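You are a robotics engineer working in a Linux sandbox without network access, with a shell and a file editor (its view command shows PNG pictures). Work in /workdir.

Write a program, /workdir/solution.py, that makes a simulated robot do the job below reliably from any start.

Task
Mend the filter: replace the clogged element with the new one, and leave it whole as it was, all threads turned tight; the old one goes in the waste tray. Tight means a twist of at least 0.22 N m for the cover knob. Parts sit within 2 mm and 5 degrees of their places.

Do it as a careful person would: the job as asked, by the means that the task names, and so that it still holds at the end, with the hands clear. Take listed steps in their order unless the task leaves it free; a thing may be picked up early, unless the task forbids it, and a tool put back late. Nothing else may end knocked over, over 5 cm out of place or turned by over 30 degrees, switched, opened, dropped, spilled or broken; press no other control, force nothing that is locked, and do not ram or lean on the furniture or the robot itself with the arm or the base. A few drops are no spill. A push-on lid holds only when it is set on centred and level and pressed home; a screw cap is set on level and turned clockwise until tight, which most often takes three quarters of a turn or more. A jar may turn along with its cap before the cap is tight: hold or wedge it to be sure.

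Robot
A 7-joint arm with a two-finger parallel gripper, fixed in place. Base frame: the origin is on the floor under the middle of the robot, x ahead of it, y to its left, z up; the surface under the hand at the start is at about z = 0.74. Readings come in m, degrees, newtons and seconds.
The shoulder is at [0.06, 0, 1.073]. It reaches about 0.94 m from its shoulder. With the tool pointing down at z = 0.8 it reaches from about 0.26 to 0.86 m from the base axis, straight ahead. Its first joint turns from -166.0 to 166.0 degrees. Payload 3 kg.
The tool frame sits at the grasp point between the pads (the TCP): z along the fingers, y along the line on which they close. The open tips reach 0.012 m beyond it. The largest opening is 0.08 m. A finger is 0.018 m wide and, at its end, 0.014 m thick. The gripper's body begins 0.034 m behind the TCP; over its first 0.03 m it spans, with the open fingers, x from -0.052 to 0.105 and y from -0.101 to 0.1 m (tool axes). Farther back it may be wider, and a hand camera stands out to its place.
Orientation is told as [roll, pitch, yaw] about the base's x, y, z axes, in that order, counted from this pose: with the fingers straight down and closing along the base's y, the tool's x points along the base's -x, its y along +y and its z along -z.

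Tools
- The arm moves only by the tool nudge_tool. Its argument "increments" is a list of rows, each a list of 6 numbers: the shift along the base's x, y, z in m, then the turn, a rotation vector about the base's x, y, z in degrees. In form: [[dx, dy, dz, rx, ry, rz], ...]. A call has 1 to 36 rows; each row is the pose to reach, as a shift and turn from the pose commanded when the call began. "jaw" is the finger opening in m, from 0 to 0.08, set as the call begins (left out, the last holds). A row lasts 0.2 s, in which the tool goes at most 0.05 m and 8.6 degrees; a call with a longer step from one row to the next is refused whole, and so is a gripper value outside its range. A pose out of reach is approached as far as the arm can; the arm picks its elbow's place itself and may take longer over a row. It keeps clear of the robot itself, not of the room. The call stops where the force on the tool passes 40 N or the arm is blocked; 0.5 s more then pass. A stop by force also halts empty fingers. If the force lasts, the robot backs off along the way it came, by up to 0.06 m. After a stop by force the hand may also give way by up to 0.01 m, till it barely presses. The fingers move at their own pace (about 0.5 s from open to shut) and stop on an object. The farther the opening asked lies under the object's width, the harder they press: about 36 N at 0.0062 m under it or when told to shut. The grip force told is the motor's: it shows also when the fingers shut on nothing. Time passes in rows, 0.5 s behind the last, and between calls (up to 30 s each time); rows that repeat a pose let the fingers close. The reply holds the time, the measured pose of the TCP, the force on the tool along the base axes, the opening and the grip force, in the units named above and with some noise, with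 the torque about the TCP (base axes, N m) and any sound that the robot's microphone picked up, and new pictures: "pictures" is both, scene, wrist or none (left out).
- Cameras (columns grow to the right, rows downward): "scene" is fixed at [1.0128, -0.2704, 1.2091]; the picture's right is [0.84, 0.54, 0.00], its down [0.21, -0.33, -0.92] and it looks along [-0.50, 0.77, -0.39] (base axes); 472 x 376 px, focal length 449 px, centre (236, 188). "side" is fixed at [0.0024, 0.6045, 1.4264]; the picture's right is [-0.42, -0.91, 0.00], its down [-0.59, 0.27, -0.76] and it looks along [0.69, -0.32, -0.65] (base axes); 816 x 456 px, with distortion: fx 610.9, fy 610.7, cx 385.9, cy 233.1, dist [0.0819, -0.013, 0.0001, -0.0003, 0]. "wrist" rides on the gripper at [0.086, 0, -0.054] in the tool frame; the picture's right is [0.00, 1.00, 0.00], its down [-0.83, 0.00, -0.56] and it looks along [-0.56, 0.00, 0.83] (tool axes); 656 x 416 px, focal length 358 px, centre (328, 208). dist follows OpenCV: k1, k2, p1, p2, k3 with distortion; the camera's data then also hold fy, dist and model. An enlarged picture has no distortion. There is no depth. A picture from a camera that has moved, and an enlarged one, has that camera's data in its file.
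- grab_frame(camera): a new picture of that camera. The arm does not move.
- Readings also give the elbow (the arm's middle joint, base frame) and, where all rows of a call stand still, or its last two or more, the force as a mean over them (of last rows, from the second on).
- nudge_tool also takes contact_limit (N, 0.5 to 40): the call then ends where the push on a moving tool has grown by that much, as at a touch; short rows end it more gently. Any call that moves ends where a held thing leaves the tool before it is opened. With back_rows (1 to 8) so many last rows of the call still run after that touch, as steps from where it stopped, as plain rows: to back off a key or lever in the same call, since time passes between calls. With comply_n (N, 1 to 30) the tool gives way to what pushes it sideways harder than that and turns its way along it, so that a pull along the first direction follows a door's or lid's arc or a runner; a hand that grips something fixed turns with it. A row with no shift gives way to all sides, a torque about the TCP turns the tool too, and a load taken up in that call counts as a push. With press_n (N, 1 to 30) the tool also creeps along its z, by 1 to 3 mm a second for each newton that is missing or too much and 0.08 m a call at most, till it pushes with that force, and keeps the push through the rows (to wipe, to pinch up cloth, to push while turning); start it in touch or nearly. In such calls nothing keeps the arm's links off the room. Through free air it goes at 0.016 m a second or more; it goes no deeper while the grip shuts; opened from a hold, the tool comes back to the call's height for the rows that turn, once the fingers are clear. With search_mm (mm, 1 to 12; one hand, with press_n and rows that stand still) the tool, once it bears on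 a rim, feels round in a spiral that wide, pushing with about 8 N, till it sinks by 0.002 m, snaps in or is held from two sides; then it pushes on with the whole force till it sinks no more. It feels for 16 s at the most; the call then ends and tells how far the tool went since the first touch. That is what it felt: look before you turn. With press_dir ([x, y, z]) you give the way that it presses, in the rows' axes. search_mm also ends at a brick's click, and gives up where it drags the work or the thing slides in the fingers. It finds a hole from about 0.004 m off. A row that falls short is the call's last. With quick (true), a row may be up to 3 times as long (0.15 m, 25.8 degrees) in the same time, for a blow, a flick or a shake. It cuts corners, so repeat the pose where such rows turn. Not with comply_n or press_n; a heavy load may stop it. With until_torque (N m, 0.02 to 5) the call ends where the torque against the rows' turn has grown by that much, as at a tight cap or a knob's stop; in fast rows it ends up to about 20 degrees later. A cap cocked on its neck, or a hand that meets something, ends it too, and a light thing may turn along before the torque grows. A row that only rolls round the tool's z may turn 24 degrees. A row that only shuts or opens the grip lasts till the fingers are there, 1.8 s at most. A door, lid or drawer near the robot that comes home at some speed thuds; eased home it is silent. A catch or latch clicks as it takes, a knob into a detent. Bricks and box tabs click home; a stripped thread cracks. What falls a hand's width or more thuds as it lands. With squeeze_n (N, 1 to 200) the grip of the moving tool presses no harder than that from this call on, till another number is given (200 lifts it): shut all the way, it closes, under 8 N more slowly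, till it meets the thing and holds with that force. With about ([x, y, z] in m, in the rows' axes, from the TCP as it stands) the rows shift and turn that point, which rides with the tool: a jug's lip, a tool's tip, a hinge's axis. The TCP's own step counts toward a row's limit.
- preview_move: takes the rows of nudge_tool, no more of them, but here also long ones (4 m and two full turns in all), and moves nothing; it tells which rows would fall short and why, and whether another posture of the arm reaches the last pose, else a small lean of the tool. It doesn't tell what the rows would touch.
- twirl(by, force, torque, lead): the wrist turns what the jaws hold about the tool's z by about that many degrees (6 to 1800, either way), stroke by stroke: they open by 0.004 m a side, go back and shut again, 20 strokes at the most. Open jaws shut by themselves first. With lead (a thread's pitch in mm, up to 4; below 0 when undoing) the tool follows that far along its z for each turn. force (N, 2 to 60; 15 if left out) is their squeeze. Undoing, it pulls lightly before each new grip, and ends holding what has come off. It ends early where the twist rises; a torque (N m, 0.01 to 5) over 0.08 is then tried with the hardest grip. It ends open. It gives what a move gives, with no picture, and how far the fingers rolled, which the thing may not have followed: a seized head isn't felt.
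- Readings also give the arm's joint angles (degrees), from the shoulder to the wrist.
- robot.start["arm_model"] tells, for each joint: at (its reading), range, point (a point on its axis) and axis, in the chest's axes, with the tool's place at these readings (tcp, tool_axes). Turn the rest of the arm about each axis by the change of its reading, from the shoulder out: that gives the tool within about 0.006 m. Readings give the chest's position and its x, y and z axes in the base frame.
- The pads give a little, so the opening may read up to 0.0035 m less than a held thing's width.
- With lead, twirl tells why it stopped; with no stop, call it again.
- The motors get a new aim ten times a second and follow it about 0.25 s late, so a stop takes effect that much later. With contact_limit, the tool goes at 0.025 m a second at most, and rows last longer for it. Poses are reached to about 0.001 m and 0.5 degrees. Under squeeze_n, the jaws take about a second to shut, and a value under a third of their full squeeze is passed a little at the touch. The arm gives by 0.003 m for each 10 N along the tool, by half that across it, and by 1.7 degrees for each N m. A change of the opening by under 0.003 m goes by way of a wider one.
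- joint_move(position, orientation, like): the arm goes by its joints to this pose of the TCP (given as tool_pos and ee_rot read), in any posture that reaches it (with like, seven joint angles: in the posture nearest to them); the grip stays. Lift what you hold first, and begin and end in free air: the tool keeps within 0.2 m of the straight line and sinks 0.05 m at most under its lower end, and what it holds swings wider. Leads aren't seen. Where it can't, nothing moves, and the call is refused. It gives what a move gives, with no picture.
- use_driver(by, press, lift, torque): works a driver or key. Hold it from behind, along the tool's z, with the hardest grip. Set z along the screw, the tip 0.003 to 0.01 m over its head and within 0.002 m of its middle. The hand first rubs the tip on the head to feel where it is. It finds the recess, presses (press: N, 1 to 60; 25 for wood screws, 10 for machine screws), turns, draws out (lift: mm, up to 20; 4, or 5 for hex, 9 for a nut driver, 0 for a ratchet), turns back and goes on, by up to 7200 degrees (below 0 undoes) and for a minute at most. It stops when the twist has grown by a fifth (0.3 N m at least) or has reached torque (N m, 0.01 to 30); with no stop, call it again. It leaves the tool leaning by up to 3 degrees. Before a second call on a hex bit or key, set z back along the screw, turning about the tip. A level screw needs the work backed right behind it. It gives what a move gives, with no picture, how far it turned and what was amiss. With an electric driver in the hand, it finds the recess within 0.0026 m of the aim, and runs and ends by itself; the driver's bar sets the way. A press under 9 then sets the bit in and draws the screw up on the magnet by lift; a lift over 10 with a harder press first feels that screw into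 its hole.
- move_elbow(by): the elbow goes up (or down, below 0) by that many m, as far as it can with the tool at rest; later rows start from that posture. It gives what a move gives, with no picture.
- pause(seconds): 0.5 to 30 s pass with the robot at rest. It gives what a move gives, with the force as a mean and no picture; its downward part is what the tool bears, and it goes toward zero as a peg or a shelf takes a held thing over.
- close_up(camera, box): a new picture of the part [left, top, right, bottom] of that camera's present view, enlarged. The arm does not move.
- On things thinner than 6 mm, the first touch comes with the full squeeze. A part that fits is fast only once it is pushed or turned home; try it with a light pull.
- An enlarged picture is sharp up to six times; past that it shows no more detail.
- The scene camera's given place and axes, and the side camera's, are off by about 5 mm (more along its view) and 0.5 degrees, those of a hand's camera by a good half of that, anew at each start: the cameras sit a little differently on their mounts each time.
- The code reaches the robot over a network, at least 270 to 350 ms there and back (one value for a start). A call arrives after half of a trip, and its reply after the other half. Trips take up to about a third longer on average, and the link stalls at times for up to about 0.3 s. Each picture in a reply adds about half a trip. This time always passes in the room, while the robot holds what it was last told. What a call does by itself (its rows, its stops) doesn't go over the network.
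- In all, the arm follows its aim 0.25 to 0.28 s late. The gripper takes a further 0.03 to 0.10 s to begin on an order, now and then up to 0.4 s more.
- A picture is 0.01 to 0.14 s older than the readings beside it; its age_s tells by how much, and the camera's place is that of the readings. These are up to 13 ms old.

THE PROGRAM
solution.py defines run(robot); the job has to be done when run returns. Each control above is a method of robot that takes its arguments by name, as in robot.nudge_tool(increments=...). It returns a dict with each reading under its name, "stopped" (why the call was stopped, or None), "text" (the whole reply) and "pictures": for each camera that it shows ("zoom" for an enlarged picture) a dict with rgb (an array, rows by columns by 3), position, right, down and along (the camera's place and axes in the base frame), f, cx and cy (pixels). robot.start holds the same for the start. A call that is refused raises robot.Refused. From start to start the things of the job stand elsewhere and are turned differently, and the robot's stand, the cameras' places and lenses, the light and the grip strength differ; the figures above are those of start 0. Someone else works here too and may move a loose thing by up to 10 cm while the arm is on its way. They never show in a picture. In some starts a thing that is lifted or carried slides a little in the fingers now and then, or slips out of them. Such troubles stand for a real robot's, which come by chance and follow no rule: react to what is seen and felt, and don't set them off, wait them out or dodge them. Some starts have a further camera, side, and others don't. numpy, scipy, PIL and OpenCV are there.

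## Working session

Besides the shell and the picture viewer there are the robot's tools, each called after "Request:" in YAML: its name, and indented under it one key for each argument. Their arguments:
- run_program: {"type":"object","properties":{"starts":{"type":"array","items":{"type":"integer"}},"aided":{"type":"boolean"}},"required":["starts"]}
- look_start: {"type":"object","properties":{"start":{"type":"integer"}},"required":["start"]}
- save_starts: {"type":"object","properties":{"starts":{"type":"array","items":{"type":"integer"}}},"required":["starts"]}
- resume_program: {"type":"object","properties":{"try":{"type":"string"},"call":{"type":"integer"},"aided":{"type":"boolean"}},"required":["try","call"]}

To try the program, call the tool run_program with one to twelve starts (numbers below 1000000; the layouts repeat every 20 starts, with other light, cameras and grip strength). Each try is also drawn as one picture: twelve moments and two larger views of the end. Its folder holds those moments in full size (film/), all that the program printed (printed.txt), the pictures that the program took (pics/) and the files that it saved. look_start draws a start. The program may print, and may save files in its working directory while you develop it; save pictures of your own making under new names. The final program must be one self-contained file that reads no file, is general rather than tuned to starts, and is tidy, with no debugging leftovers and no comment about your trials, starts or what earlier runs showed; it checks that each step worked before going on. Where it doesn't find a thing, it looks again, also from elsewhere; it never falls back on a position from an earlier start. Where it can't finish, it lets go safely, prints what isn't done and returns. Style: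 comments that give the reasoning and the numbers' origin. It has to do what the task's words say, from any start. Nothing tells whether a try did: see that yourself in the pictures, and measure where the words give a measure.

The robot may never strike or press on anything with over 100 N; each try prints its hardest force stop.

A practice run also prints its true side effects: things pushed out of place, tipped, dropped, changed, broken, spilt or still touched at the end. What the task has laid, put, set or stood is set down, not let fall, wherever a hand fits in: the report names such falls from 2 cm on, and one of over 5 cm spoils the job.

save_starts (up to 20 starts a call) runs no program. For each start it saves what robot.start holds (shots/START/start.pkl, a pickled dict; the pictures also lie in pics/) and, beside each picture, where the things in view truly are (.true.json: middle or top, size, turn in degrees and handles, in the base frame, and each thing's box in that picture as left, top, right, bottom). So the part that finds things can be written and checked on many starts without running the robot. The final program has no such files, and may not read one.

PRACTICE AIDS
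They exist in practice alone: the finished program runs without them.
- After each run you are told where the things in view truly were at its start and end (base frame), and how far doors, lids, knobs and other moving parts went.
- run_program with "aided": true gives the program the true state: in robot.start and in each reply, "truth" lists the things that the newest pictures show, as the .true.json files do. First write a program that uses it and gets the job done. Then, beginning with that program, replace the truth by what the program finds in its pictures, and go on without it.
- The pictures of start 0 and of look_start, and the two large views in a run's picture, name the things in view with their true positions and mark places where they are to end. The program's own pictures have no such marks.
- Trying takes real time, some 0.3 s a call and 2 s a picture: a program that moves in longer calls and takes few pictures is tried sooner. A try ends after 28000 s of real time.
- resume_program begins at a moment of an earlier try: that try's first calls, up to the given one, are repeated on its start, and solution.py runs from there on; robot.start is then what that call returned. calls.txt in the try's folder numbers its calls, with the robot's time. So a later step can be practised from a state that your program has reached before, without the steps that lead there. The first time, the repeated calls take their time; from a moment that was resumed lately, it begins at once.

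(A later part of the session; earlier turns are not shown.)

```bash
cd /workdir; ls; wc -l src/*.py; cat src/a_head.py src/b_parts.py
```

```text
__pycache__
dev
keep
pics
runs
shots
solution.py
src
start0
   91 src/a_head.py
  105 src/b_parts.py
  336 src/c_vision.py
  197 src/d_hand.py
  621 src/e_job.py
 1350 total
"""Replace the clogged element of a coolant filter.

The leaflet gives the build: element over the centre stud, cover over the
element, knob screwed onto the stud.  So: undo the knob, put knob and cover
aside, stand the old element in the tray, and build up again with the new one.

All four loose parts are bodies of revolution, so one edge model finds them on
the bench, on the stud and between the fingers.  Every part is looked at again
just before the fingers shut and just before it is fitted, because it may have
been moved or may have slid.  A dropped part is searched for, and stood up
again if it lies.  Lengths are in m, forces in N, angles in degrees.
"""
import math
from collections import namedtuple
from contextlib import suppress
from functools import cached_property

import cv2
import numpy as np
from scipy.ndimage import map_coordinates, maximum_filter1d
from scipy.optimize import least_squares
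from scipy.spatial.transform import Rotation

MM = 0.001
UP = np.array([0.0, 0.0, 1.0])
REACH = 0.95            # from the base's axis, with the hand leaning out

# The middle of a part and the direction from its foot to its top.
Pose = namedtuple("Pose", "mid axis")


class Dropped(Exception):
    """The part has left the fingers."""


class Stuck(Exception):
    """The job can't go on."""


def unit(v):
    return v / np.maximum(np.linalg.norm(v, axis=-1, keepdims=True), 1e-9)


def heading(yaw):
    return np.array([math.cos(math.radians(yaw)), math.sin(math.radians(yaw)), 0.0])


def bearing(v):
    return math.degrees(math.atan2(v[1], v[0]))


def wrap(angle):
    return (angle + 180) % 360 - 180


def tilt(axis):
    return math.degrees(math.acos(np.clip(axis[2], -1, 1)))


def lean(axis, yaw):
    """The angle from straight up to an axis, towards the heading yaw."""
    return math.degrees(math.atan2(axis @ heading(yaw), axis[2]))


def at_height(p, z):
    return np.array([p[0], p[1], z])


def apart(p, q):
    """Level distance between two points."""
    return math.hypot(p[0] - q[0], p[1] - q[1])


def grid(*axes):
    return np.stack(np.meshgrid(*axes, indexing="ij"), -1).reshape(-1, len(axes))


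def circle(radius, z, count=24):
    a = np.linspace(0, 2 * np.pi, count, endpoint=False)
    return np.c_[radius * np.cos(a), radius * np.sin(a), z + 0 * a]


def span(half):
    """From -half to half, in steps of 6 mm at most."""
    return np.linspace(-half, half, math.ceil(half / 0.003) + 1)


def level_axes(yaw):
    return np.array([heading(yaw), heading(yaw + 90), UP])


# ---------------------------------------------------------------- the parts
# All sizes were measured in enlarged pictures of the things.

class Part:
    """A body of revolution, given in mm as (radius, height above its foot).

    outer and bore are its profile, rings the circles that show as edges and
    walls (radius, from, to) the cylinders whose sides show as its outline.
    grip_at is the TCP's height over the foot for fitting it, and waist that
    for turning it over.  seat is the foot's height over the bench when it is
    fitted, and entry that at which it first needs to be in line.  rests are
    the tilts at which it stays on a level.
    """

    def __init__(self, name, colour, outer, bore, rings, walls, grip_at, waist, seat, entry, rests):
        self.name, self.colour, self.rests = name, colour, rests
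        self.outer, self.bore = np.array(outer) * MM, np.array(bore) * MM
        self.rings, self.walls = np.array(rings) * MM, np.array(walls) * MM
        self.radius, self.height = self.outer.max(0)
        self.grip_at, self.waist, self.seat, self.entry = np.array([grip_at, waist, seat, entry]) * MM
        self.reversible = outer[0][0] == outer[-1][0]

    def edges(self, out, above, spacing):
        """Edge points and their tangents, as an eye at (out, 0, above) sees
        them.  The origin is the part's middle, z its axis."""
        points = [circle(r, z, max(12, int(2 * np.pi * r / spacing))) for r, z in self.rings]
        tangents = [unit(np.cross(UP, ring)) for ring in points]
        for r, low, high in self.walls[self.walls[:, 0] < out]:
            z = np.arange(low + spacing / 2, high, spacing)
            for a in (math.acos(r / out), -math.acos(r / out)):
                points.append(np.c_[r * math.cos(a) + 0 * z, r * math.sin(a) + 0 * z, z])
                tangents.append(np.tile(UP, (len(z), 1)))
        points, tangents = np.vstack(points), np.vstack(tangents)
        # A point is hidden if its line of sight runs through the material.
        sight = unit([out, 0, above + self.height / 2] - points)
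        probe = points[:, None] + sight[:, None] * np.geomspace(1.5 * MM, 0.07, 40)[:, None]
        r, z = np.hypot(probe[..., 0], probe[..., 1]), probe[..., 2]
        solid = ((r < np.interp(z, *self.outer.T[::-1], left=0, right=0) - 0.1 * MM)
                 & (r > np.interp(z, *self.bore.T[::-1]) + 0.1 * MM))
        seen = ~solid.any(1)
        return points[seen] - UP * self.height / 2, tangents[seen]

    def surface(self, pose):
        heights = np.linspace(0, self.height, 7)
        points = np.vstack([circle(np.interp(z, *self.outer.T[::-1]), z - self.height / 2) for z in heights])
        return pose.mid + points @ facing_eye(*pose, np.zeros(3))[0]

    def extent(self, axis, way=-UP):
        """How far the part reaches from its middle in a direction."""
        c = (axis @ way)[..., None]
        r, z = self.outer.T
        return (r * np.sqrt(np.maximum(1 - c * c, 0)) + (z - self.height / 2) * c).max(-1)

    def distance(self, pose, points):
        """From the cylinder round the part to the nearest of the points."""
        along = (points - pose.mid) @ pose.axis
        across = np.linalg.norm(np.cross(points - pose.mid, pose.axis), axis=1)
        return np.maximum(across - self.radius, abs(along) - self.height / 2).min(initial=1)

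    def bottom(self, pose):
        return pose.mid[2] - self.extent(pose.axis)

    def standing(self, xy, z):
        return Pose(at_height(xy, z + self.height / 2), UP)


def element(name, colour):
    return Part(name, colour,
                outer=[(18.6, 0), (20, 1.4), (20, 44.6), (18.6, 46)],
                bore=[(11.5, 0), (10, 1.5), (10, 44.5), (11.5, 46)],
                rings=[(18.6, 0), (20, 1.4), (20, 4.5), (20, 41.5), (20, 44.6), (18.6, 46),
                       (10, 1.5), (10, 44.5)],
                walls=[(20, 1, 45)],
                grip_at=44, waist=23, seat=14, entry=38, rests=(0, 90))


OLD, NEW = element("clogged element", "dark"), element("new element", "pleated")
COVER = Part("cover", "metal",
             outer=[(29.5, 0), (30, 0.5), (30, 38), (28, 40), (14, 40.01), (14, 47), (13, 48)],
             bore=[(27.7, 0), (27.7, 36), (4.5, 36.01), (4.5, 47), (5.5, 48)],
             rings=[(30, 0.7), (27.7, 0.3), (30, 32), (30, 35), (30, 38), (28, 40),
                    (14, 40), (14, 47), (4.5, 47)],
             walls=[(30, 0.5, 38), (14, 40, 47)],
             grip_at=34, waist=24, seat=30, entry=60, rests=(0, 90, 180))
KNOB = Part("knob", "red",
            outer=[(9, 0), (10, 1), (10, 10), (17, 10.01), (18.2, 11.4), (18.2, 28.6), (17, 30)],
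            bore=[(5.3, 0), (4.3, 1), (4.3, 29), (5.3, 30)],
            rings=[(10, 1), (4.3, 1), (18.2, 11.4), (18.2, 28.6), (17.1, 30), (4.3, 29)],
            walls=[(10, 1, 10), (18.3, 11.4, 28.6)],
            grip_at=22, waist=21, seat=78, entry=94, rests=(0, 50, 90, 180))

BENCH = 0.74            # as the task gives it; measured again from the filter
STUD_TOP, WELL_RIM = 0.094, 0.038       # over the bench
THREAD_START = 0.087    # over the bench: where the loose knob's foot rests
THREAD_LEAD = 1.25      # mm a turn, as for any M8 thread
TRAY_FLOOR, TRAY_RIM, TRAY_HALF = 0.004, 0.03, np.array([0.075, 0.06])
LEAFLET_DEPTH, LEAFLET_HEIGHT = 0.19, 0.265

# The fixed base as the hand has to avoid it, in axes ahead, left, up: plate,
# pipes, head and stud.
BASE = np.vstack([grid(span(0.05), span(0.068), [0.008]), grid(span(0.012), span(0.09), [0.035]),
                  circle(0.035, 0.03, 40), circle(0.027, WELL_RIM, 30)])
STUD = grid([0], [0], np.linspace(0.04, STUD_TOP, 10))
```

```bash
cd /workdir; cat src/e_job.py
```

```text
# ------------------------------------------------------------------ the job

TRIES = 16              # righting a dropped part takes up to three of them
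TIGHT = 0.22            # N m, as the task asks
# Against the seated knob the wrist shakes, and one torque reading scatters by
# up to this much.  A stop by torque thus comes early, and only finds the seat.
SCATTER = 0.19


def opening_for(part):
    return min(0.08, 2 * part.radius + 0.02)


def rest_pitch(part, angle):
    """The hand's pitch for setting down a part that sits in the fingers at
    this angle, and a cost that grows with the handling still to come."""
    rests = {0: 0, 180: 0 if part.reversible else 80, 90: 40, -90: 40}
    if part is OLD:
        rests = dict.fromkeys(rests, 0)     # it may lie in the tray
    options = []
    for rest, cost in rests.items():
        wanted = wrap(rest - angle)
        pitch = float(np.clip(wanted, *LEANS))
        # The knob topples soonest, at 27 degrees; this allows half of that.
        options.append((cost + 3 * abs(wanted - pitch) + 0.02 * abs(pitch), pitch))
    return min(options)


class Job:
    def __init__(self, robot):
        self.robot, self.hand = robot, Hand(robot)
        self.stud = np.array([0, 0, BENCH])     # its axis, at the bench's level
        self.facing = 0.0
        self.leaflet = self.tray = None
        self.poses = {}         # where each part was last seen
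        self.seats = {}         # where each sat in the filter, seen from the grip
        self.grip = None        # the held part, and its pose in the tool's axes
        self.missed = []        # place, yaw and pitch of grips that failed
        self.fallen = None      # a part that was dropped and not yet picked up

    @property
    def bench(self):
        return self.stud[2]

    # -- keeping clear

    def on_stud(self, pose):
        return apart(pose.mid, self.stud) < 0.012

    def seated(self, part, pose):
        """A part that isn't home stands 7 mm or more too high, on a rim or on
        the thread's start; it can't be too low."""
        proud = pose.mid[2] - part.height / 2 - part.seat - self.bench
        return self.on_stud(pose) and min(tilt(pose.axis), 180 - tilt(pose.axis)) < 5 and proud < 3 * MM

    def leaflet_points(self):
        if not self.leaflet:
            return np.zeros((0, 3))
        right, left = self.leaflet
        slope = heading(bearing(left - right) - 90) * LEAFLET_DEPTH + UP * LEAFLET_HEIGHT
        # Its ends may have been out of view, so it is taken half as wide again.
        shares = grid(np.linspace(-0.25, 1.25, 60), np.linspace(0, 1, 40))
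        return right + shares @ [left - right, slope]

    def under_leaflet(self, points):
        if not self.leaflet:
            return np.zeros(len(points), bool)
        right, left = self.leaflet
        along, towards, _ = level_axes(bearing(left - right)) @ (points - right).T
        return (towards < 0) & (along > 0) & (along < apart(left, right))

    def obstacles(self, part):
        """Points on everything known, but for this part."""
        clouds = [self.stud + BASE @ level_axes(self.facing), self.leaflet_points()]
        if part not in self.poses or not self.on_stud(self.poses[part]):
            clouds.append(self.stud + STUD)
        if self.tray:
            middle, yaw = self.tray
            (a, b), z = TRAY_HALF, [TRAY_RIM]
            rim = np.vstack([grid(span(a), [-b, b], z), grid([-a, a], span(b), z)])
            clouds.append(middle + rim @ level_axes(yaw))
        return np.vstack(clouds + [other.surface(pose) for other, pose in self.poses.items() if other is not part])

    def travel(self, place, yaw, pitch=0):
        """Go in an arch to over a place.  A load is kept low, where a fall does
        least harm: it clears everything by 2 cm, twice what it may slide.  The
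        empty hand, which may be after a lost part, stays over the whole filter."""
        hand = self.hand
        part = self.grip and self.grip[0]
        points = self.obstacles(part)

        def lowest(step):
            turn = orientation(*step[3:])
            close = points[np.hypot(*(points - step[:3]).T[:2]) < 0.3]
            floor = self.bench if part else max(step[2], self.bench + KNOB.seat + KNOB.height + 0.042)
            for z in floor + np.arange(0, 0.26, 0.005):
                room = [clearance(at_height(step, z), turn, hand.reading["width"], close)]
                if part:
                    pose = self.carried(at_height(step, z), turn)
                    room += [part.distance(pose, close), part.bottom(pose) - self.bench]
                if min(room) > 0.02:
                    break
            return z

        steps = hand.steps(hand.route(place, yaw, pitch), 0.025, 6)
        # The arm cuts corners, so it goes up a step early and down a step late.
        z = maximum_filter1d([lowest(step) for step in steps], 3) if part else [lowest(step) for step in steps]
        steps[:, 2] = np.minimum(np.maximum.accumulate(z), np.maximum.accumulate(z[::-1])[::-1])
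        hand.rise(steps[0, 2])
        return hand.follow(steps)

    # -- looking

    def look_at(self, point, distance, yaw=None, pitch=0):
        yaw = self.facing if yaw is None else yaw
        place = point + self.hand.camera_offset(distance, yaw, pitch)
        radius = math.hypot(*place[:2])
        place[:2] *= np.clip(radius, 0.33, 0.79) / radius       # well inside the reach
        while clearance(place, orientation(yaw, pitch), 0.08, self.leaflet_points()) < 0.025:
            place += 0.01 * (UP - heading(self.facing))
        if not self.travel(place, yaw, pitch) and "at its end" in self.hand.reading["text"]:
            self.hand.unwind(self.bench + LEAFLET_HEIGHT + 0.1)
            self.travel(place, yaw, pitch)
        self.hand.straighten()
        return self.hand.look(self.stud)

    def search_views(self, centre):
        """A wide view of a place, views round it and from aside, then along the bench."""
        for ahead, left, swing in ((0, 0, 0), (0, 0.22, 0), (0, -0.22, 0), (-0.18, 0, 0), (0, 0, 70), (0, 0, -70),
                                   (-0.1, 0.35, 0), (-0.1, -0.35, 0), (-0.15, 0.6, 70), (-0.15, -0.6, -70)):
            spot = at_height(centre, self.bench) + [ahead, left, 0] @ level_axes(self.facing)
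            yield self.look_at(spot, 0.32, self.facing + swing)

    def find_filter(self):
        def rough_places():
            for camera in ("wrist", "scene"):
                yield from filter_spots(View(self.robot.start["pictures"][camera]))
            for self.facing in (0, 40, -40, 80, -80):
                yield from filter_spots(self.look_at(at_height(0.6 * heading(self.facing), BENCH), 0.45))

        for rough in rough_places():
            self.facing = bearing(rough)
            # From this height the hand passes over the leaflet, not yet found.
            survey = self.look_at(rough + 0.04 * UP, 0.38)
            if any(self.measure_filter(survey, spot) for spot in filter_spots(survey)[:1]):
                return
        raise Stuck("the filter wasn't found")

    def measure_filter(self, survey, stud):
        """Look at it from all sides; that calibrates the hand camera too."""
        def sight(view, spread):     # the knob hides a third of the cover
            poses = {part: near(part, part.standing(stud, stud[2] + part.seat), view, spread, False, least)
                     for part, least in ((KNOB, GOOD), (COVER, 0.8 * GOOD))}
            return [(part, view.own(pose.mid), view) for part, pose in poses.items() if pose]

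        sightings = sight(survey, 0.015)
        if not sightings:
            return False
        self.facing = plate_facing(survey, stud)
        self.leaflet = leaflet_foot(survey, stud, self.facing)
        for swing, pitch in ((0, 0), (70, 0), (-70, 0), (0, -35)):
            view = self.look_at(stud + 0.08 * UP, 0.17, self.facing + swing, pitch)
            sightings += sight(view, 0.012)
            mount, stud = calibrate(sightings, stud)
            self.hand.mount = mount
        if len(sightings) < 6:
            self.hand.mount = np.zeros(6)
            return False
        self.stud = stud
        for part in (KNOB, COVER, OLD):
            self.poses[part] = part.standing(stud, self.bench + part.seat)
        return True

    def find_tray(self):
        start = self.tray[0] if self.tray else self.stud
        for view in self.search_views(start):
            for _ in range(3):      # aim at what shows of it, till all of it does
                box = tray_outline(view, self.bench)
                if box is None:
                    break
                middle = at_height(box[0], self.bench)
                if np.all(abs(box[2] - TRAY_HALF - 0.005) < 0.015):
                    self.tray = middle, box[1]
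                    return
                view = self.look_at(middle, 0.3)
        raise Stuck("the waste tray wasn't found")

    def guesses(self, part, view, floor, tilts):
        """Poses that explain one view, the best first."""
        mids, axes = scattered(part, view, floor, tilts)
        free = ~self.under_leaflet(mids) & (np.hypot(*mids.T[:2]) < REACH)
        starts = rank(part, mids[free], axes[free], view, 3 * MM, 8) if free.any() else []
        # It may also hang on the stud, at any height and askew.
        mids = self.stud + grid([0], [0], np.arange(part.seat, 0.1, 3 * MM) + part.height / 2)
        axes = directions([0, 12, 25, 180])
        starts += rank(part, np.tile(mids, (len(axes), 1)), axes.repeat(len(mids), 0), view, 3 * MM, 2)
        fits = [refine(part, start, [view], 4 * MM) for start in starts]
        rated = sorted(((quality(part, fit, view), fit) for fit in fits), key=lambda r: -r[0])
        # One view tells the distance to 1 cm; lower still, it is a picture on the leaflet.
        return [fit for score, fit in rated if score > GOOD and part.bottom(fit) > self.bench - 0.015]

    def confirm(self, part, rivals, view):
        """One view leaves the distance open, and which end is which; a second
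        one from aside settles both."""
        if not part.reversible:
            rivals = rivals + [Pose(rivals[0].mid, -rivals[0].axis)]
        for swing in (50, -50):
            views = [view, self.look_at(rivals[0].mid, 0.18, bearing(view.axes[2]) + swing)]
            poses = [near(part, guess, views[1], 0.02) for guess in rivals]
            poses = [refine(part, pose, views, 3 * MM) for pose in poses if pose]
            scores = [np.mean([quality(part, pose, v) for v in views]) for pose in poses]
            if max(scores, default=0) > FAIR:
                return poses[np.argmax(scores)]
        return None

    def search(self, part, centre):
        for view in self.search_views(centre):
            # At rest on the bench first, then leaning on something.
            for floor, tilts in ((0, part.rests), (0.012, range(15, part.rests[-1] + 1, 15))):
                guesses = self.guesses(part, view, self.bench + floor, tilts)
                while guesses:
                    spot = guesses[0].mid
                    pose = self.confirm(part, [g for g in guesses if apart(g.mid, spot) < 0.04][:3], view)
                    if pose:
                        return pose
                    guesses = [g for g in guesses if apart(g.mid, spot) >= 0.04]
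        raise Stuck(f"the {part.name} wasn't found")

    def locate(self, part):
        """Look where the part was last, and search if it isn't there."""
        last = self.poses.get(part)
        least = FAIR if part.reversible else SURE
        pose = last and near(part, last, self.look_at(last.mid, 0.18), 0.01, least=least)
        pose = pose or self.search(part, last.mid if last else self.stud)
        if part.reversible and pose.axis[2] < 0:
            pose = Pose(pose.mid, -pose.axis)
        self.poses[part] = pose
        return pose

    # -- picking up and putting down

    def carried(self, place, turn):
        """The held part's pose with the hand there, by the last look at it."""
        mid, axis = self.grip[1]
        return Pose(place + mid @ tool_axes(turn), axis @ tool_axes(turn))

    def load(self):
        return self.grip[0], self.carried(self.hand.place, self.hand.turn)

    def note_grip(self, part, pose):
        axes = tool_axes(self.hand.turn)
        self.grip = part, Pose(axes @ (pose.mid - self.hand.place), axes @ pose.axis)

    def check_grip(self):
        """Look at the held part, which may have slid; None if it isn't made out."""
        part, expected = self.load()
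        view = self.hand.look(self.stud, past_fingers=False)
        pose = near(part, expected, view, 0.008) or near(part, expected, view, 0.018)
        if pose:
            self.note_grip(part, pose)
        return pose

    def grip_angle(self):
        """The held part's lean when the fingers point straight down."""
        axis = self.grip[1].axis
        angle = math.degrees(math.atan2(-axis[0], -axis[2]))
        return angle if abs(angle) > 2 else 0       # the fit is good to 1 degree

    def release(self):
        part, self.poses[part] = self.load()
        self.grip = None
        self.hand.open(opening_for(part))

    def grip_place(self, part, pose, yaw, pitch):
        in_line = abs(lean(pose.axis, yaw) - pitch) < 10
        height = part.grip_at if in_line else part.waist
        if part is OLD and not self.on_stud(pose):
            height = min(height, part.height - 0.01)
        place = pose.mid + pose.axis * (height - part.height / 2)
        back = -tool_axes(orientation(yaw, pitch))[2]
        behind = (pose.mid - place) @ back + part.extent(pose.axis, back)
        place = place + back * max(0, behind - PALM + 0.005)
        floor = STUD_TOP - PALM + 0.003 if self.on_stud(pose) else LOWEST
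        return at_height(place, max(place[2], self.bench + floor))

    def plan_grip(self, part, pose):
        """(yaw, pitch, opening) that has room and leaves the least to do."""
        off_level = min(tilt(pose.axis), 180 - tilt(pose.axis))
        if self.on_stud(pose) and off_level < 6:
            return self.facing, 0, opening_for(part)
        # The pads have to meet the round side, so the axis lies between them.
        yaws = self.facing + np.arange(0, 360, 15) if off_level < 6 else bearing(pose.axis) + np.array([0, 180])
        points = self.obstacles(part)
        points = points[np.linalg.norm(points - pose.mid, axis=1) < 0.25]
        plans = []
        for yaw in yaws:
            angle = lean(pose.axis, yaw) if off_level > 6 else 180 * round(tilt(pose.axis) / 180)
            for pitch in {0, -15, 20, 40, *LEANS, np.clip(angle, *LEANS)}:
                place = self.grip_place(part, pose, yaw, pitch)
                cost = rest_pitch(part, angle - pitch)[0] + 0.03 * abs(wrap(yaw - self.facing)) + 0.1 * abs(pitch)
                cost += 10 * (part is not OLD and abs(angle - pitch) > 5)       # needs a second grip
                cost += 20 * sum(apart(place, p) < 0.02 and abs(wrap(yaw - y)) < 20 and abs(pitch - n) < 10
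                                 for p, y, n in self.missed)
                for extra, opening in ((0, opening_for(part)), (3, 2 * part.radius + 0.008)):
                    room = clearance(place, orientation(yaw, pitch), opening, points)
                    plans.append((cost + extra + max(0, 8 - room / MM) ** 2, yaw, pitch, opening))
        for _, yaw, pitch, opening in sorted(plans)[:60]:
            if self.hand.reaches(self.grip_place(part, pose, yaw, pitch), yaw, pitch):
                return yaw, pitch, opening
        raise Stuck(f"the {part.name} is out of reach")

    def grasp(self, part, pose):
        """Shut the fingers on a part, if it is still there when they come."""
        hand = self.hand
        yaw, pitch, opening = self.plan_grip(part, pose)
        hand.open(opening)
        place = self.grip_place(part, pose, yaw, pitch)
        self.missed.append((place, yaw, pitch))     # till it has worked
        self.travel(place, yaw, pitch)
        if not all(hand.move(place + above * UP, pace=0.005, touch=TOUCH) for above in (0.03, 0.012, 0)):
            if hand.place[2] > place[2] + 4 * MM:
                return False
        pose = near(part, pose, hand.look(self.stud, past_fingers=False), 0.008)
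        if not pose:
            return False
        place = self.grip_place(part, pose, yaw, pitch)
        if np.linalg.norm(place - hand.place) > 1.5 * MM:
            hand.move(place, pace=0.002, touch=TOUCH)
        if not hand.shut(2 * part.radius):
            hand.open(opening)
            return False
        self.missed.pop()
        self.note_grip(part, pose)
        self.poses[part] = self.check_grip() or pose
        return True

    def unscrew(self):
        """A call makes about 2.5 turns, and the thread has about 6.  A hand that
        ends over the loose knob's grip has slid up, and has to grip anew."""
        hand, self.grip = self.hand, None
        for _ in range(4):
            stopped = hand.twirl(by=-1800, force=SQUEEZE, lead=-THREAD_LEAD)
            if "come off" in stopped and hand.shut(2 * KNOB.radius):
                self.note_grip(KNOB, Pose(hand.place - UP * (KNOB.grip_at - KNOB.height / 2), UP))
                return True
            if stopped or hand.place[2] > self.bench + THREAD_START + KNOB.grip_at + 3 * MM:
                break
        hand.open(opening_for(KNOB))
        return False

    def pick_up(self, part, pose):
        hand = self.hand
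        if not self.grasp(part, pose):
            return False
        self.seats.setdefault(part, self.poses[part].mid)
        if part is KNOB and self.on_stud(pose) and not self.unscrew():
            return False
        del self.poses[part]
        self.fallen = None
        lift = self.bench + STUD_TOP - part.bottom(self.load()[1]) if self.on_stud(pose) else 0
        # The heaviest part weighs about 1 N; at 12 N something holds it.
        if not hand.rise(hand.place[2] + lift + 0.015, touch=12):
            self.release()
            return False
        self.check_grip()
        return True

    def well_held(self):
        """In line with the fingers, and at least 5 mm of it between them."""
        part, (mid, _) = self.grip
        height = part.height / 2 + mid[2]
        return abs(self.grip_angle()) < 8 and part.grip_at - 6 * MM < height < part.grip_at + 0.011

    def take(self, part, pose):
        """Pick a part up so that it can be fitted.  Otherwise it is stood in
        the open, nearer to upright, for the next try."""
        if not self.pick_up(part, pose):
            return False
        if self.well_held():
            return True
        self.park()
        return False

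    def set_down(self, spot, yaw, pitch):
        """Lower the held part onto a level place; False if it met something else."""
        hand = self.hand
        self.travel(spot - self.carried(0, orientation(yaw, pitch)).mid, yaw, pitch)
        for above, pace in ((0.015, 0.005), (-0.005, 0.002), (-0.015, 0.002)):
            self.check_grip()
            part, pose = self.load()
            gap = part.bottom(pose) - spot[2]
            if not hand.move(hand.aim - UP * (gap - above), pace=pace, touch=TOUCH):
                # The fingertips may land first, with the part just over the
                # ground; if it isn't between them any more, it has slid down.
                pose = self.check_grip()
                if not pose or part.bottom(pose) - spot[2] < 6 * MM:
                    self.release()
                    return True
                return False
        return False

    def park(self):
        """Put the held part on free bench near the filter.  If it can't be
        stood upright yet, leave room for the leaning grip that comes next."""
        part = self.grip[0]
        pitch = rest_pitch(part, self.grip_angle())[1]
        angle = wrap(self.grip_angle() + pitch)
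        upright = abs(angle) < 45 or part is OLD or part.reversible and abs(angle) > 135
        points = self.obstacles(part)

        def grips(spot, yaw):
            """The hand's poses at that spot; the next grip leans to the part's top."""
            place = spot + part.waist * UP
            return [(place, yaw, pitch)] + ([] if upright else [(place, yaw + 180 * (angle < 0), LEANS[1])])

        plans = []
        # The bench ends some 0.3 m before the filter, so places to the side are
        # better: what falls on the way there rolls along the bench, not off it.
        for ahead, left in grid(np.arange(-0.2, 0, 0.03), np.arange(-0.32, 0.33, 0.04)):
            spot = self.stud + [ahead, left, 0] @ level_axes(self.facing)
            close = points[np.linalg.norm(points - spot, axis=1) < 0.25]
            gap = np.hypot(*(close - spot).T[:2]).min(initial=1) - part.radius
            if gap < 0.02 or self.in_tray(spot, 0):
                continue
            for yaw in self.facing + np.arange(-135, 181, 45):
                room = min(clearance(p, orientation(y, n), 0.08, close) for p, y, n in grips(spot, yaw))
                cost = (100 * (apart(spot, self.stud) - ahead) + 0.04 * abs(self.hand.swing(spot, yaw))
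                        + max(0, 25 - room / MM) + max(0, 50 - gap / MM))
                plans.append((cost, spot, yaw))
        tried = []
        for _, spot, yaw in sorted(plans, key=lambda plan: plan[0])[:100]:
            if all(apart(spot, t) > 0.06 for t in tried) and all(self.hand.reaches(*g) for g in grips(spot, yaw)):
                if self.set_down(spot, yaw, pitch):
                    return
                tried.append(spot)
        raise Stuck(f"there is no room to put the {part.name} down")

    def in_tray(self, point, margin):
        middle, yaw = self.tray
        return bool(np.all(abs(level_axes(yaw) @ (point - middle))[:2] < TRAY_HALF - margin))

    # -- the steps; each is one try, and tells whether it worked

    def prepare(self):
        self.hand.open()
        self.find_filter()
        self.locate(NEW)
        self.find_tray()
        return True

    def put_aside(self, part):
        if not self.pick_up(part, self.locate(part)):
            return False
        self.park()
        pose = self.locate(part)
        return not self.on_stud(pose) and tilt(pose.axis) < 10

    def discard(self):
        self.find_tray()
        if not self.pick_up(OLD, self.locate(OLD)):
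            return False
        self.seats[NEW] = self.seats[OLD]
        for _ in range(3):
            middle, _ = self.tray
            # Its near half, if the middle is at the end of the reach.
            inward = np.clip(math.hypot(*middle[:2]) - 0.8, 0, 0.025)
            spot = middle - inward * heading(bearing(middle)) + UP * TRAY_FLOOR
            yaw, pitch = bearing(middle), rest_pitch(OLD, self.grip_angle())[1]
            # Leaning out gains reach; the element rights itself from up to 39 degrees.
            leans = (p for p in pitch - np.arange(0, 21, 5) if self.hand.reaches(spot + UP * OLD.height, yaw, p))
            pitch = next(leans, None)
            if pitch is not None and self.set_down(spot, yaw, pitch):
                return self.in_waste()
            self.find_tray()
        self.park()
        return False

    def in_waste(self):
        self.find_tray()
        return self.in_tray(self.locate(OLD).mid, 0.01)

    def lower_onto_stud(self, part):
        """Bring the held part down in line with where it, or its like, sat."""
        hand = self.hand

        def place_for(foot):
            mid = at_height(self.seats[part], self.seats[part][2] + foot - part.seat)
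            return mid - self.carried(0, orientation(self.facing, pitch)).mid

        def home():
            return hand.place[2] < max(place_for(rest)[2], lowest) + 2 * MM

        pitch = -self.grip_angle()
        rest = THREAD_START if part is KNOB else part.seat
        lowest = self.bench + STUD_TOP - PALM + 2 * MM      # the palm stays off the stud
        self.travel(place_for(STUD_TOP), self.facing, pitch)
        # Short steps down, since each one takes out half of the arm's error.
        for above in (0.015, 0.01, 0.006, 0.003):
            if above in (0.015, 0.006):
                self.check_grip()
            if not hand.move(place_for(part.entry + above), pace=0.004, touch=TOUCH):
                return False
        # Caught on a chamfer, it goes on if the hand pushes and gives way to
        # the side; caught on the rim, the hand has to feel for the hole.
        for aid in (None, dict(press_n=8, comply_n=2), dict(press_n=10, search_mm=4)):
            if aid and not home():
                hand.stay(**aid)
            if not home():
                hand.move(at_height(hand.aim, max(place_for(rest - 3 * MM)[2], lowest)), pace=0.002, touch=TOUCH)
        self.check_grip()
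        return home()

    def fit(self, part):
        pose = self.locate(part)
        # A part that fell into its place may be jammed there, so it is set in anew.
        if self.fitted(part, pose) and part is not self.fallen:
            return True
        if not self.take(part, pose):
            return False
        for _ in range(3):
            if self.lower_onto_stud(part):
                self.release()
                return self.fitted(part, self.locate(part))
        self.park()
        return False

    def fitted(self, part, pose):
        if part is KNOB:
            return self.on_stud(pose) and tilt(pose.axis) < 8 and part.bottom(pose) < self.bench + STUD_TOP - 3 * MM
        return self.seated(part, pose)

    def run_down(self):
        """Spin the knob down to its seat.  A twist that comes with the knob still
        high is a crossed thread or a part askew, so the knob then comes off again."""
        if not self.fit(KNOB) or not self.grasp(KNOB, self.poses[KNOB]):
            return False
        self.hand.stay(press_n=TOUCH)
        self.grip = None
        twisted = any("torque asked for" in self.hand.twirl(by=1800, force=20, lead=THREAD_LEAD, torque=0.35)
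                      for _ in range(5))
        self.hand.open()
        if self.seated(KNOB, self.locate(KNOB)):
            return twisted
        if self.put_aside(KNOB):
            self.persist(self.fit, COVER)
        return False

    def held_twist(self):
        """The mean torque that the knob bears without turning.  It is highest
        just before the pads ride over a rib, so the hand feels along for that."""
        for _ in range(45):
            self.hand.roll(-2)
            readings = [self.hand.torque()]
            # 40 readings give the mean to 0.03 N m; go on once it is clearly too low.
            while len(readings) < 40 and np.mean(readings) > TIGHT - 1.5 * SCATTER / math.sqrt(len(readings)):
                readings.append(self.hand.torque())
            if len(readings) == 40 and np.mean(readings) >= TIGHT:
                return np.mean(readings)
        return None

    def tighten(self):
        """Hand-tight: quarter turns till the pads only slip over the ribs.  They
        slip at about 0.01 N m for each N of grip, which spares the thread."""
        hand = self.hand
        if not self.grasp(KNOB, self.poses[KNOB]):
            return False
        self.grip, place = None, hand.place
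        for _ in range(6):
            hand.regrip(place, self.facing + 45, opening_for(KNOB))
            hand.roll(-96)
        hand.regrip(place, self.facing + 45, opening_for(KNOB))
        twist = self.held_twist()
        hand.open()
        if twist:
            print(f"The knob holds {twist:.2f} N m.")
        return self.seated(KNOB, self.locate(KNOB)) and twist is not None

    def check_waste(self):
        return self.in_waste() or self.discard()

    def persist(self, step, *arguments):
        for _ in range(TRIES):
            try:
                if step(*arguments):
                    return
            except Dropped:
                part, pose = self.load()
                print(f"The {part.name} slipped out of the fingers; looking for it.")
                self.release()
                self.fallen, self.poses[part] = part, self.search(part, pose.mid)
        raise Stuck(f"it didn't work in {TRIES} tries")

    def withdraw(self):
        """Put down what is held, and take the hand clear."""
        try:
            if self.grip:
                self.park()
        except (Dropped, Stuck):
            self.hand.move(at_height(self.hand.aim, self.bench + LOWEST), pace=0.003, touch=TOUCH)
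        self.hand.open()
        self.hand.rise(self.bench + 0.25)


def run(robot):
    job = Job(robot)
    steps = [("find the filter, the new element and the tray", job.prepare),
             ("undo the knob", job.put_aside, KNOB),
             ("take the cover off", job.put_aside, COVER),
             ("put the clogged element in the tray", job.discard),
             ("fit the new element", job.fit, NEW),
             ("fit the cover", job.fit, COVER),
             ("screw the knob on", job.run_down),
             ("turn the knob tight", job.tighten),
             ("see that the clogged element is still in the tray", job.check_waste)]
    try:
        while steps:
            job.persist(*steps[0][1:])
            print(f"Done: {steps.pop(0)[0]}.")
    except (Stuck, robot.Refused) as trouble:
        print(f"Stopped, as {trouble}. Not done: {'; '.join(step[0] for step in steps)}.")
    job.withdraw()
```

```bash
cd /workdir; cat src/c_vision.py
```

```text
# ------------------------------------------------------------------- seeing

# A part in plain view rates about 0.8, the same part taken the wrong way round
# up to 0.65, and clutter about 0.4.
SURE, FAIR, GOOD = 0.7, 0.58, 0.5


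class View:
    """One picture.  mount is the camera's error of place and turn, in its own
    axes; hidden are clouds of points (the fingers) that block the view, and
    the well round the stud hides what is in it."""

    def __init__(self, picture, mount=np.zeros(6), hidden=(), stud=np.zeros(3)):
        self.picture, self.rgb = picture, picture["rgb"].astype(np.float32)
        self.f = picture["f"]
        self.centre = np.array([picture["cx"], picture["cy"]]) - 0.5
        self.hidden, self.stud = hidden, stud
        self.remount(mount)

    def remount(self, mount):
        given = unit(np.array([self.picture[k] for k in ("right", "down", "along")], float))
        self.eye = self.picture["position"] + mount[:3] @ given
        self.axes = Rotation.from_rotvec(-mount[3:]).as_matrix() @ given
        return self

    def own(self, points):
        return (points - self.eye) @ self.axes.T

    def project(self, points):
        q = self.own(points)
        return q[..., :2] / np.maximum(q[..., 2:], 0.01) * self.f + self.centre

    def on_plane(self, pixels, z):
        """Where the pixels' lines of sight meet the level z."""
        xy = (np.asarray(pixels, float) - self.centre) / self.f
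        rays = xy @ self.axes[:2] + self.axes[2]
        return self.eye + rays * (z - self.eye[2]) / np.minimum(rays[..., 2:], -1e-3)

    def pixel_size(self, point):
        return max(self.own(point)[2], 0.01) / self.f

    def sample(self, image, pixels, order=0):
        return map_coordinates(image, [pixels[..., 1], pixels[..., 0]], order=order)

    def cover_up(self, mask, points, value):
        hull = cv2.convexHull(np.round(self.project(points)).astype(np.int32))
        cv2.fillConvexPoly(mask, hull, value)

    @cached_property
    def clear(self):
        """1 where the picture shows the room and not the fingers."""
        mask = np.ones(self.rgb.shape[:2], np.float32)
        for points in self.hidden:
            self.cover_up(mask, points, 0)
        return cv2.erode(mask, np.ones((5, 5)), borderValue=0)

    @cached_property
    def colours(self):
        """Masks by colour.  Most of any picture is grey bench or wall, so the
        median takes out the colour cast and the brightness."""
        smooth = cv2.GaussianBlur(self.rgb, (0, 0), 0.8) + 2
        plain = smooth[np.ptp(smooth, axis=2) < 0.3 * smooth.max(2)]
        r, g, b = np.moveaxis(smooth / np.median(plain, axis=0), 2, 0)
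        top, low = np.maximum(np.maximum(r, g), b), np.minimum(np.minimum(r, g), b)
        warm = g > 1.6 * b
        masks = {"red": (r > 1.9 * g) & ~warm & (r > 0.3),
                 "orange": (r > 1.55 * g) & warm & (r > 0.6),
                 "yellow": (r > 0.95 * g) & (r < 1.45 * g) & (g > 1.9 * b) & (g > 0.15),
                 "green": (g > 1.25 * r) & (g > 1.05 * b) & (g > 0.2),
                 "paper": (low > 1.25) & (top < 1.35 * low),
                 "metal": (top < 1.45 * low) & (low > 0.35)}
        masks["dark"] = (top < 0.6) & ~masks["green"] & ~masks["yellow"] & ~masks["red"]
        masks["pleated"] = masks["dark"] | masks["yellow"]
        return {name: mask.astype(np.float32) * self.clear for name, mask in masks.items()}

    @cached_property
    def gradients(self):
        """Structure tensor of the log picture, so that shade does not weaken
        an edge: its sum, and the two parts that turn with twice the angle."""
        image = cv2.GaussianBlur(np.log(self.rgb + 20), (0, 0), 0.8)
        gx, gy = cv2.Sobel(image, -1, 1, 0) / 8, cv2.Sobel(image, -1, 0, 1) / 8
        xx, yy, xy = (gx * gx).mean(2), (gy * gy).mean(2), (gx * gy).mean(2)
        return xx + yy, xx - yy, 2 * xy

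    @cached_property
    def faint(self):
        """The weakest slope that counts as an edge: well over the grain."""
        return max(0.010, 2.5 * float(np.sqrt(np.median(self.gradients[0]))))

    @cached_property
    def edge_map(self):
        """0..1 per pixel on thinned edges, and their normals' doubled angle."""
        total, c, s = self.gradients
        slope, doubled = np.sqrt(total), np.arctan2(s, c)
        v, u = np.indices(total.shape, dtype=np.float32)
        du, dv = np.cos(doubled / 2), np.sin(doubled / 2)
        ridge = self.clear > 0
        for side in (1, -1):
            ridge &= slope >= cv2.remap(slope, u + side * du, v + side * dv, cv2.INTER_LINEAR)
        return ridge * np.clip(slope / self.faint - 0.5, 0, 1), doubled

    def near_edges(self, slack):
        """For 12 directions: is such an edge within slack pixels?"""
        strength, doubled = self.edge_map
        disc = cv2.getStructuringElement(cv2.MORPH_ELLIPSE, (2 * slack + 1,) * 2)
        along = [strength * (np.cos(doubled - k * np.pi / 6) > 0.8) for k in range(12)]
        return np.stack([cv2.GaussianBlur(cv2.dilate(a.astype(np.float32), disc), (0, 0), slack / 2)
                         for a in along])

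    def edge_offsets(self, pixels, normals, reach):
        """From each pixel along its normal to the likeliest edge of that
        direction: the offset in pixels, and a weight (0 with no edge)."""
        steps = np.arange(-reach - 1, reach + 1.01, 0.5)
        line = pixels[:, None] + normals[:, None] * steps[:, None]
        total, c, s = (self.sample(g, line, 1) for g in self.gradients)
        nx, ny = normals[:, :1], normals[:, 1:]
        across = (total + c * (nx * nx - ny * ny) + 2 * s * nx * ny) / 2
        slope = np.sqrt(np.maximum(across, 0))
        before, here, after = slope[:, :-2], slope[:, 1:-1], slope[:, 2:]
        peak = (here >= before) & (here > after) & (across > 0.8 * total)[:, 1:-1]
        offset = steps[1:-1] + 0.25 * (before - after) / np.minimum(before - 2 * here + after, -1e-9)
        weight = peak * np.clip(here / self.faint - 0.5, 0, 1) * (abs(offset) <= reach)
        weight = weight * self.sample(self.clear, line[:, 1:-1])
        best = (weight * here ** 0.25 * np.exp(-(offset / reach) ** 2)).argmax(1)
        rows = np.arange(len(best))
        return np.where(weight[rows, best] > 0, offset[rows, best], 0), weight[rows, best]


def facing_eye(mid, axis, eye):
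    """The part's axes with x towards the eye, and the eye's x and z in them."""
    above = np.sum((eye - mid) * axis, -1)
    level = eye - mid - above[..., None] * axis + 1e-7
    x = unit(level)
    return np.stack([x, np.cross(axis, x), axis + 0 * x], -2), np.linalg.norm(level, axis=-1), above


def outline(part, pose, view):
    """Edge points in the part's own axes, their pixels and their normals."""
    axes, out, above = facing_eye(*pose, view.eye)
    local, tangents = part.edges(out, above, 1.5 * MM)
    x, y, z = (pose.mid + local @ axes - view.stud).T
    shown = (np.hypot(x, y) > 0.025) | (z > WELL_RIM)
    local, tangents = local[shown], tangents[shown]
    points = pose.mid + local @ axes
    pixels = view.project(points)
    way = unit(view.project(points + MM * tangents @ axes) - pixels)
    return local, pixels, np.c_[-way[:, 1], way[:, 0]]


def quality(part, pose, view):
    """0..1: how well a pose explains a picture.  Half of its outline has to
    be in view, to lie on edges, and to enclose the part's colour."""
    _, pixels, normals = outline(part, pose, view)
    shown = view.sample(view.clear, pixels) > 0
    if shown.sum() < 20:
        return 0.0
    reach = max(1.3, 0.5 * MM / view.pixel_size(pose.mid))
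    edges = view.edge_offsets(pixels[shown], normals[shown], reach)[1].mean()
    # At the fingers colours are mirrored, and the part overflows the picture.
    if np.linalg.norm(pose.mid - view.eye) < 0.13:
        return edges * min(1, shown.mean() / 0.3)
    inside = np.zeros_like(view.clear)
    cv2.fillConvexPoly(inside, cv2.convexHull(pixels.astype(np.int32)), 1)
    inside = inside * view.clear > 0
    # Both elements have black ends; only the new one shows yellow pleats.
    yellow = view.colours["yellow"][inside].mean()
    if part is NEW and yellow < 0.04 or part is OLD and yellow > 0.08:
        return 0.0
    return edges * min(1, shown.mean() / 0.5) * min(1, view.colours[part.colour][inside].mean() / 0.65)


def refine(part, pose, views, slack, may_tilt=True):
    """Slide the model onto the pictures' edges, from up to slack away."""
    def moved(x):       # x counts in 5 mm and 0.1 rad, the changes to expect
        turn = 0.1 * may_tilt * x[3:]
        return Pose(pose.mid + 5 * MM * x[:3], unit(pose.axis + np.cross(turn, pose.axis)))

    def misfit(x, matches):
        trial, errors = moved(x), [x]
        for view, local, targets, normals, weight in matches:
            pixels = view.project(trial.mid + local @ facing_eye(*trial, view.eye)[0])
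            errors.append(np.sum((pixels - targets) * normals, 1) * weight)
        return np.concatenate(errors)

    x = np.zeros(6)
    for narrowing in (1, 0.7, 0.5, 0.35, 0.25, 0.2):
        matches = []
        for view in views:
            reach = max(1.5, slack * narrowing / view.pixel_size(pose.mid))
            local, pixels, normals = outline(part, moved(x), view)
            offset, weight = view.edge_offsets(pixels, normals, reach)
            matches.append((view, local, pixels + normals * offset[:, None], normals, weight * 3 / reach))
        x = least_squares(misfit, x, args=(matches,), loss="cauchy", max_nfev=6).x
    return moved(x)


def rank(part, mids, axes, view, slack, keep):
    """The best few of many poses, none of them close to a better one."""
    size = view.pixel_size(mids.mean(0))
    near = view.near_edges(max(1, round(slack / size)))
    frames, out, above = facing_eye(mids, axes, view.eye)
    # Poses seen under the same angle (in steps of 10 degrees) share an outline.
    angle = np.round(np.degrees(np.arctan2(above, out)) / 10)
    scores = np.zeros(len(mids))
    for a in np.unique(angle):
        group = np.flatnonzero(angle == a)
        local, tangents = part.edges(np.median(out[group]), np.median(above[group]), 5 * MM)
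        for some in np.array_split(group, len(group) // 2000 + 1):
            points = mids[some, None] + local @ frames[some]
            pixels = view.project(points)
            way = view.project(points + MM * tangents @ frames[some]) - pixels
            k = np.round(np.arctan2(way[..., 0], -way[..., 1]) * 12 / np.pi).astype(int) % 12
            u, v = (np.clip(np.round(pixels[..., i]).astype(int), 0, near.shape[2 - i] - 1) for i in (0, 1))
            shown = view.clear[v, u]
            scores[some] = (near[k, v, u] * shown).sum(1) / np.maximum(shown.sum(1), 0.5 * len(local))
    best = []
    while len(best) < keep and scores.max() > 0:
        i = scores.argmax()
        best.append(Pose(mids[i], axes[i]))
        scores[(np.linalg.norm(mids - mids[i], axis=1) < 3 * slack) & (axes @ axes[i] > 0.9)] = 0
    return best


def near(part, pose, view, spread, may_tilt=True, least=GOOD):
    """The part's pose within spread of where it is expected, or None."""
    sight, right = unit(pose.mid - view.eye), view.axes[0]
    steps = np.linspace(-spread, spread, 15)
    mids = pose.mid + grid(steps, steps, steps[3::4]) @ [right, np.cross(sight, right), sight]
    leans = np.radians([-12, 0, 12] if may_tilt else [0])
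    axes = Rotation.from_rotvec(np.outer(leans, right)).apply(pose.axis)
    starts = rank(part, np.tile(mids, (len(axes), 1)), axes.repeat(len(mids), 0), view, spread / 10, 4)
    fits = [refine(part, start, [view], spread / 6, may_tilt) for start in [pose] + starts]
    scores = [quality(part, fit, view) for fit in fits]
    return fits[np.argmax(scores)] if max(scores) > least else None


def directions(tilts):
    """Axes at these tilts from straight up, 15 degrees apart all round."""
    return np.vstack([circle(math.sin(t), math.cos(t), max(1, round(24 * math.sin(t))))
                      for t in np.radians(tilts)])


def scattered(part, view, floor, tilts):
    """Every pose resting on a level that the colours and edges leave open."""
    size = view.pixel_size(view.on_plane(view.centre, floor))
    k = max(3, int(part.radius / size))
    likely = cv2.blur(view.colours[part.colour], (k, k)) > 0.5
    # A round outline of radius k, in a window 3 k wide, covers 0.7 / k of it.
    likely &= cv2.blur(view.edge_map[0].astype(np.float32), (3 * k, 3 * k)) > 0.6 / k
    if part is NEW:
        likely &= cv2.blur(view.colours["yellow"], (2 * k, 2 * k)) > 0.03
    step = max(2, round(4 * MM / size))
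    pixels = np.argwhere(likely[::step, ::step])[:, ::-1] * step
    axes = directions(tilts)
    mids = np.vstack([view.on_plane(pixels, floor + part.extent(axis)) for axis in axes])
    return mids, axes.repeat(len(pixels), 0)


def filter_spots(view):
    """Places where a red knob stands over a green plate, the likeliest first.
    The leaflet shows such a thing too, but with paper all round it."""
    def share(colour, radius, z):
        pixels = view.project(spots[:, None] + circle(radius, z, 16))
        return view.sample(view.colours[colour], pixels).mean(1)

    head = KNOB.seat + KNOB.waist
    spots = view.on_plane(np.argwhere(view.colours["red"])[::3, ::-1], BENCH + head) - UP * head
    scores = (share("red", 0.014, head) * share("green", 0.042, 0.008)
              * (1 - 0.7 * share("paper", 0.1, 0)) * (np.hypot(*spots.T[:2]) < REACH))
    found = []
    while len(found) < 2 and scores.max(initial=0) > 0.12:
        near_best = np.linalg.norm(spots - spots[scores.argmax()], axis=1) < 0.06
        found.append(spots[near_best & (scores > 0.9 * scores.max())].mean(0))
        scores[near_best] = 0
    return found


def calibrate(sightings, stud):
    """The hand camera's mount and the stud's foot, such that knob and cover
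    stand on that stud.  A sighting holds a part's middle in the view's axes."""
    def misfit(x):
        errors = [x[:3] / (3 * MM), x[3:6] / math.radians(0.3)]     # as the task gives them
        for part, seen, view in sightings:
            q = view.remount(x[:6]).own(part.standing(x[6:], x[8] + part.seat).mid)
            # A fit is good to 0.4 pixels across the view and to 1 % along it.
            errors += [(q[:2] / q[2] - seen[:2] / seen[2]) * view.f / 0.4, [(q[2] / seen[2] - 1) / 0.01]]
        return np.concatenate(errors)

    x = least_squares(misfit, np.r_[np.zeros(6), stud], x_scale=MM, loss="soft_l1").x
    return x[:6], x[6:]


def rectangle(points):
    """Middle, yaw of the long side and half sizes of the box round points."""
    middle, sides, yaw = cv2.minAreaRect(points[:, :2].astype(np.float32))
    return np.array(middle), yaw + 90 * (sides[0] < sides[1]), np.sort(sides)[::-1] / 2


def plate_facing(view, stud):
    """The heading across the plate's pipes that leads away from the robot."""
    points = view.on_plane(np.argwhere(view.colours["green"])[:, ::-1], stud[2] + 0.008)
    yaw = rectangle(points[np.linalg.norm(points - stud, axis=1) < 0.09])[1] + 90
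    return wrap(yaw if heading(yaw) @ stud > 0 else yaw + 180)


def tray_outline(view, bench):
    """The rectangle round the largest orange patch, or None."""
    mask = cv2.morphologyEx(view.colours["orange"].astype(np.uint8), cv2.MORPH_CLOSE, np.ones((7, 7)))
    patches = cv2.findContours(mask, cv2.RETR_EXTERNAL, cv2.CHAIN_APPROX_SIMPLE)[0]
    if not patches:
        return None
    box = rectangle(view.on_plane(max(patches, key=cv2.contourArea)[:, 0], bench + 0.7 * TRAY_RIM))
    return box if box[2][0] > 0.025 else None      # the brass nuts are smaller


def leaflet_foot(view, stud, facing):
    """The ends of the edge on which the leaflet stands, right one first, or
    None.  The view looks along facing, so that edge is the paper's topmost."""
    # A sharp step in brightness tells the paper from a well lit patch of bench.
    grey = view.rgb.mean(2)
    steps = (grey[4:] > 1.3 * grey[:-4]) & (view.colours["paper"][4:] * view.colours["metal"][:-4] > 0)
    points = view.on_plane(np.argwhere(steps)[:, ::-1] + [0, 2], stud[2])
    points = points[np.linalg.norm(points - stud, axis=1) < 0.5]
    lines = []
    for yaw in facing + np.arange(-40, 41, 1.0):
        ahead = (points - stud) @ heading(yaw)
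        counts = [(abs(ahead - d) < 3 * MM).sum() for d in np.arange(0.06, 0.4, 3 * MM)]
        lines.append((max(counts), yaw, 0.06 + 3 * MM * np.argmax(counts)))
    _, yaw, distance = max(lines)
    ahead, left, _ = level_axes(yaw) @ (points - stud).T
    left = left[abs(ahead - distance) < 4 * MM]
    if len(left) < 200:      # some 3 pixels a column, so about 7 cm of edge
        return None
    return [stud + [distance, end, 0] @ level_axes(yaw) for end in np.percentile(left, [1, 99])]
```

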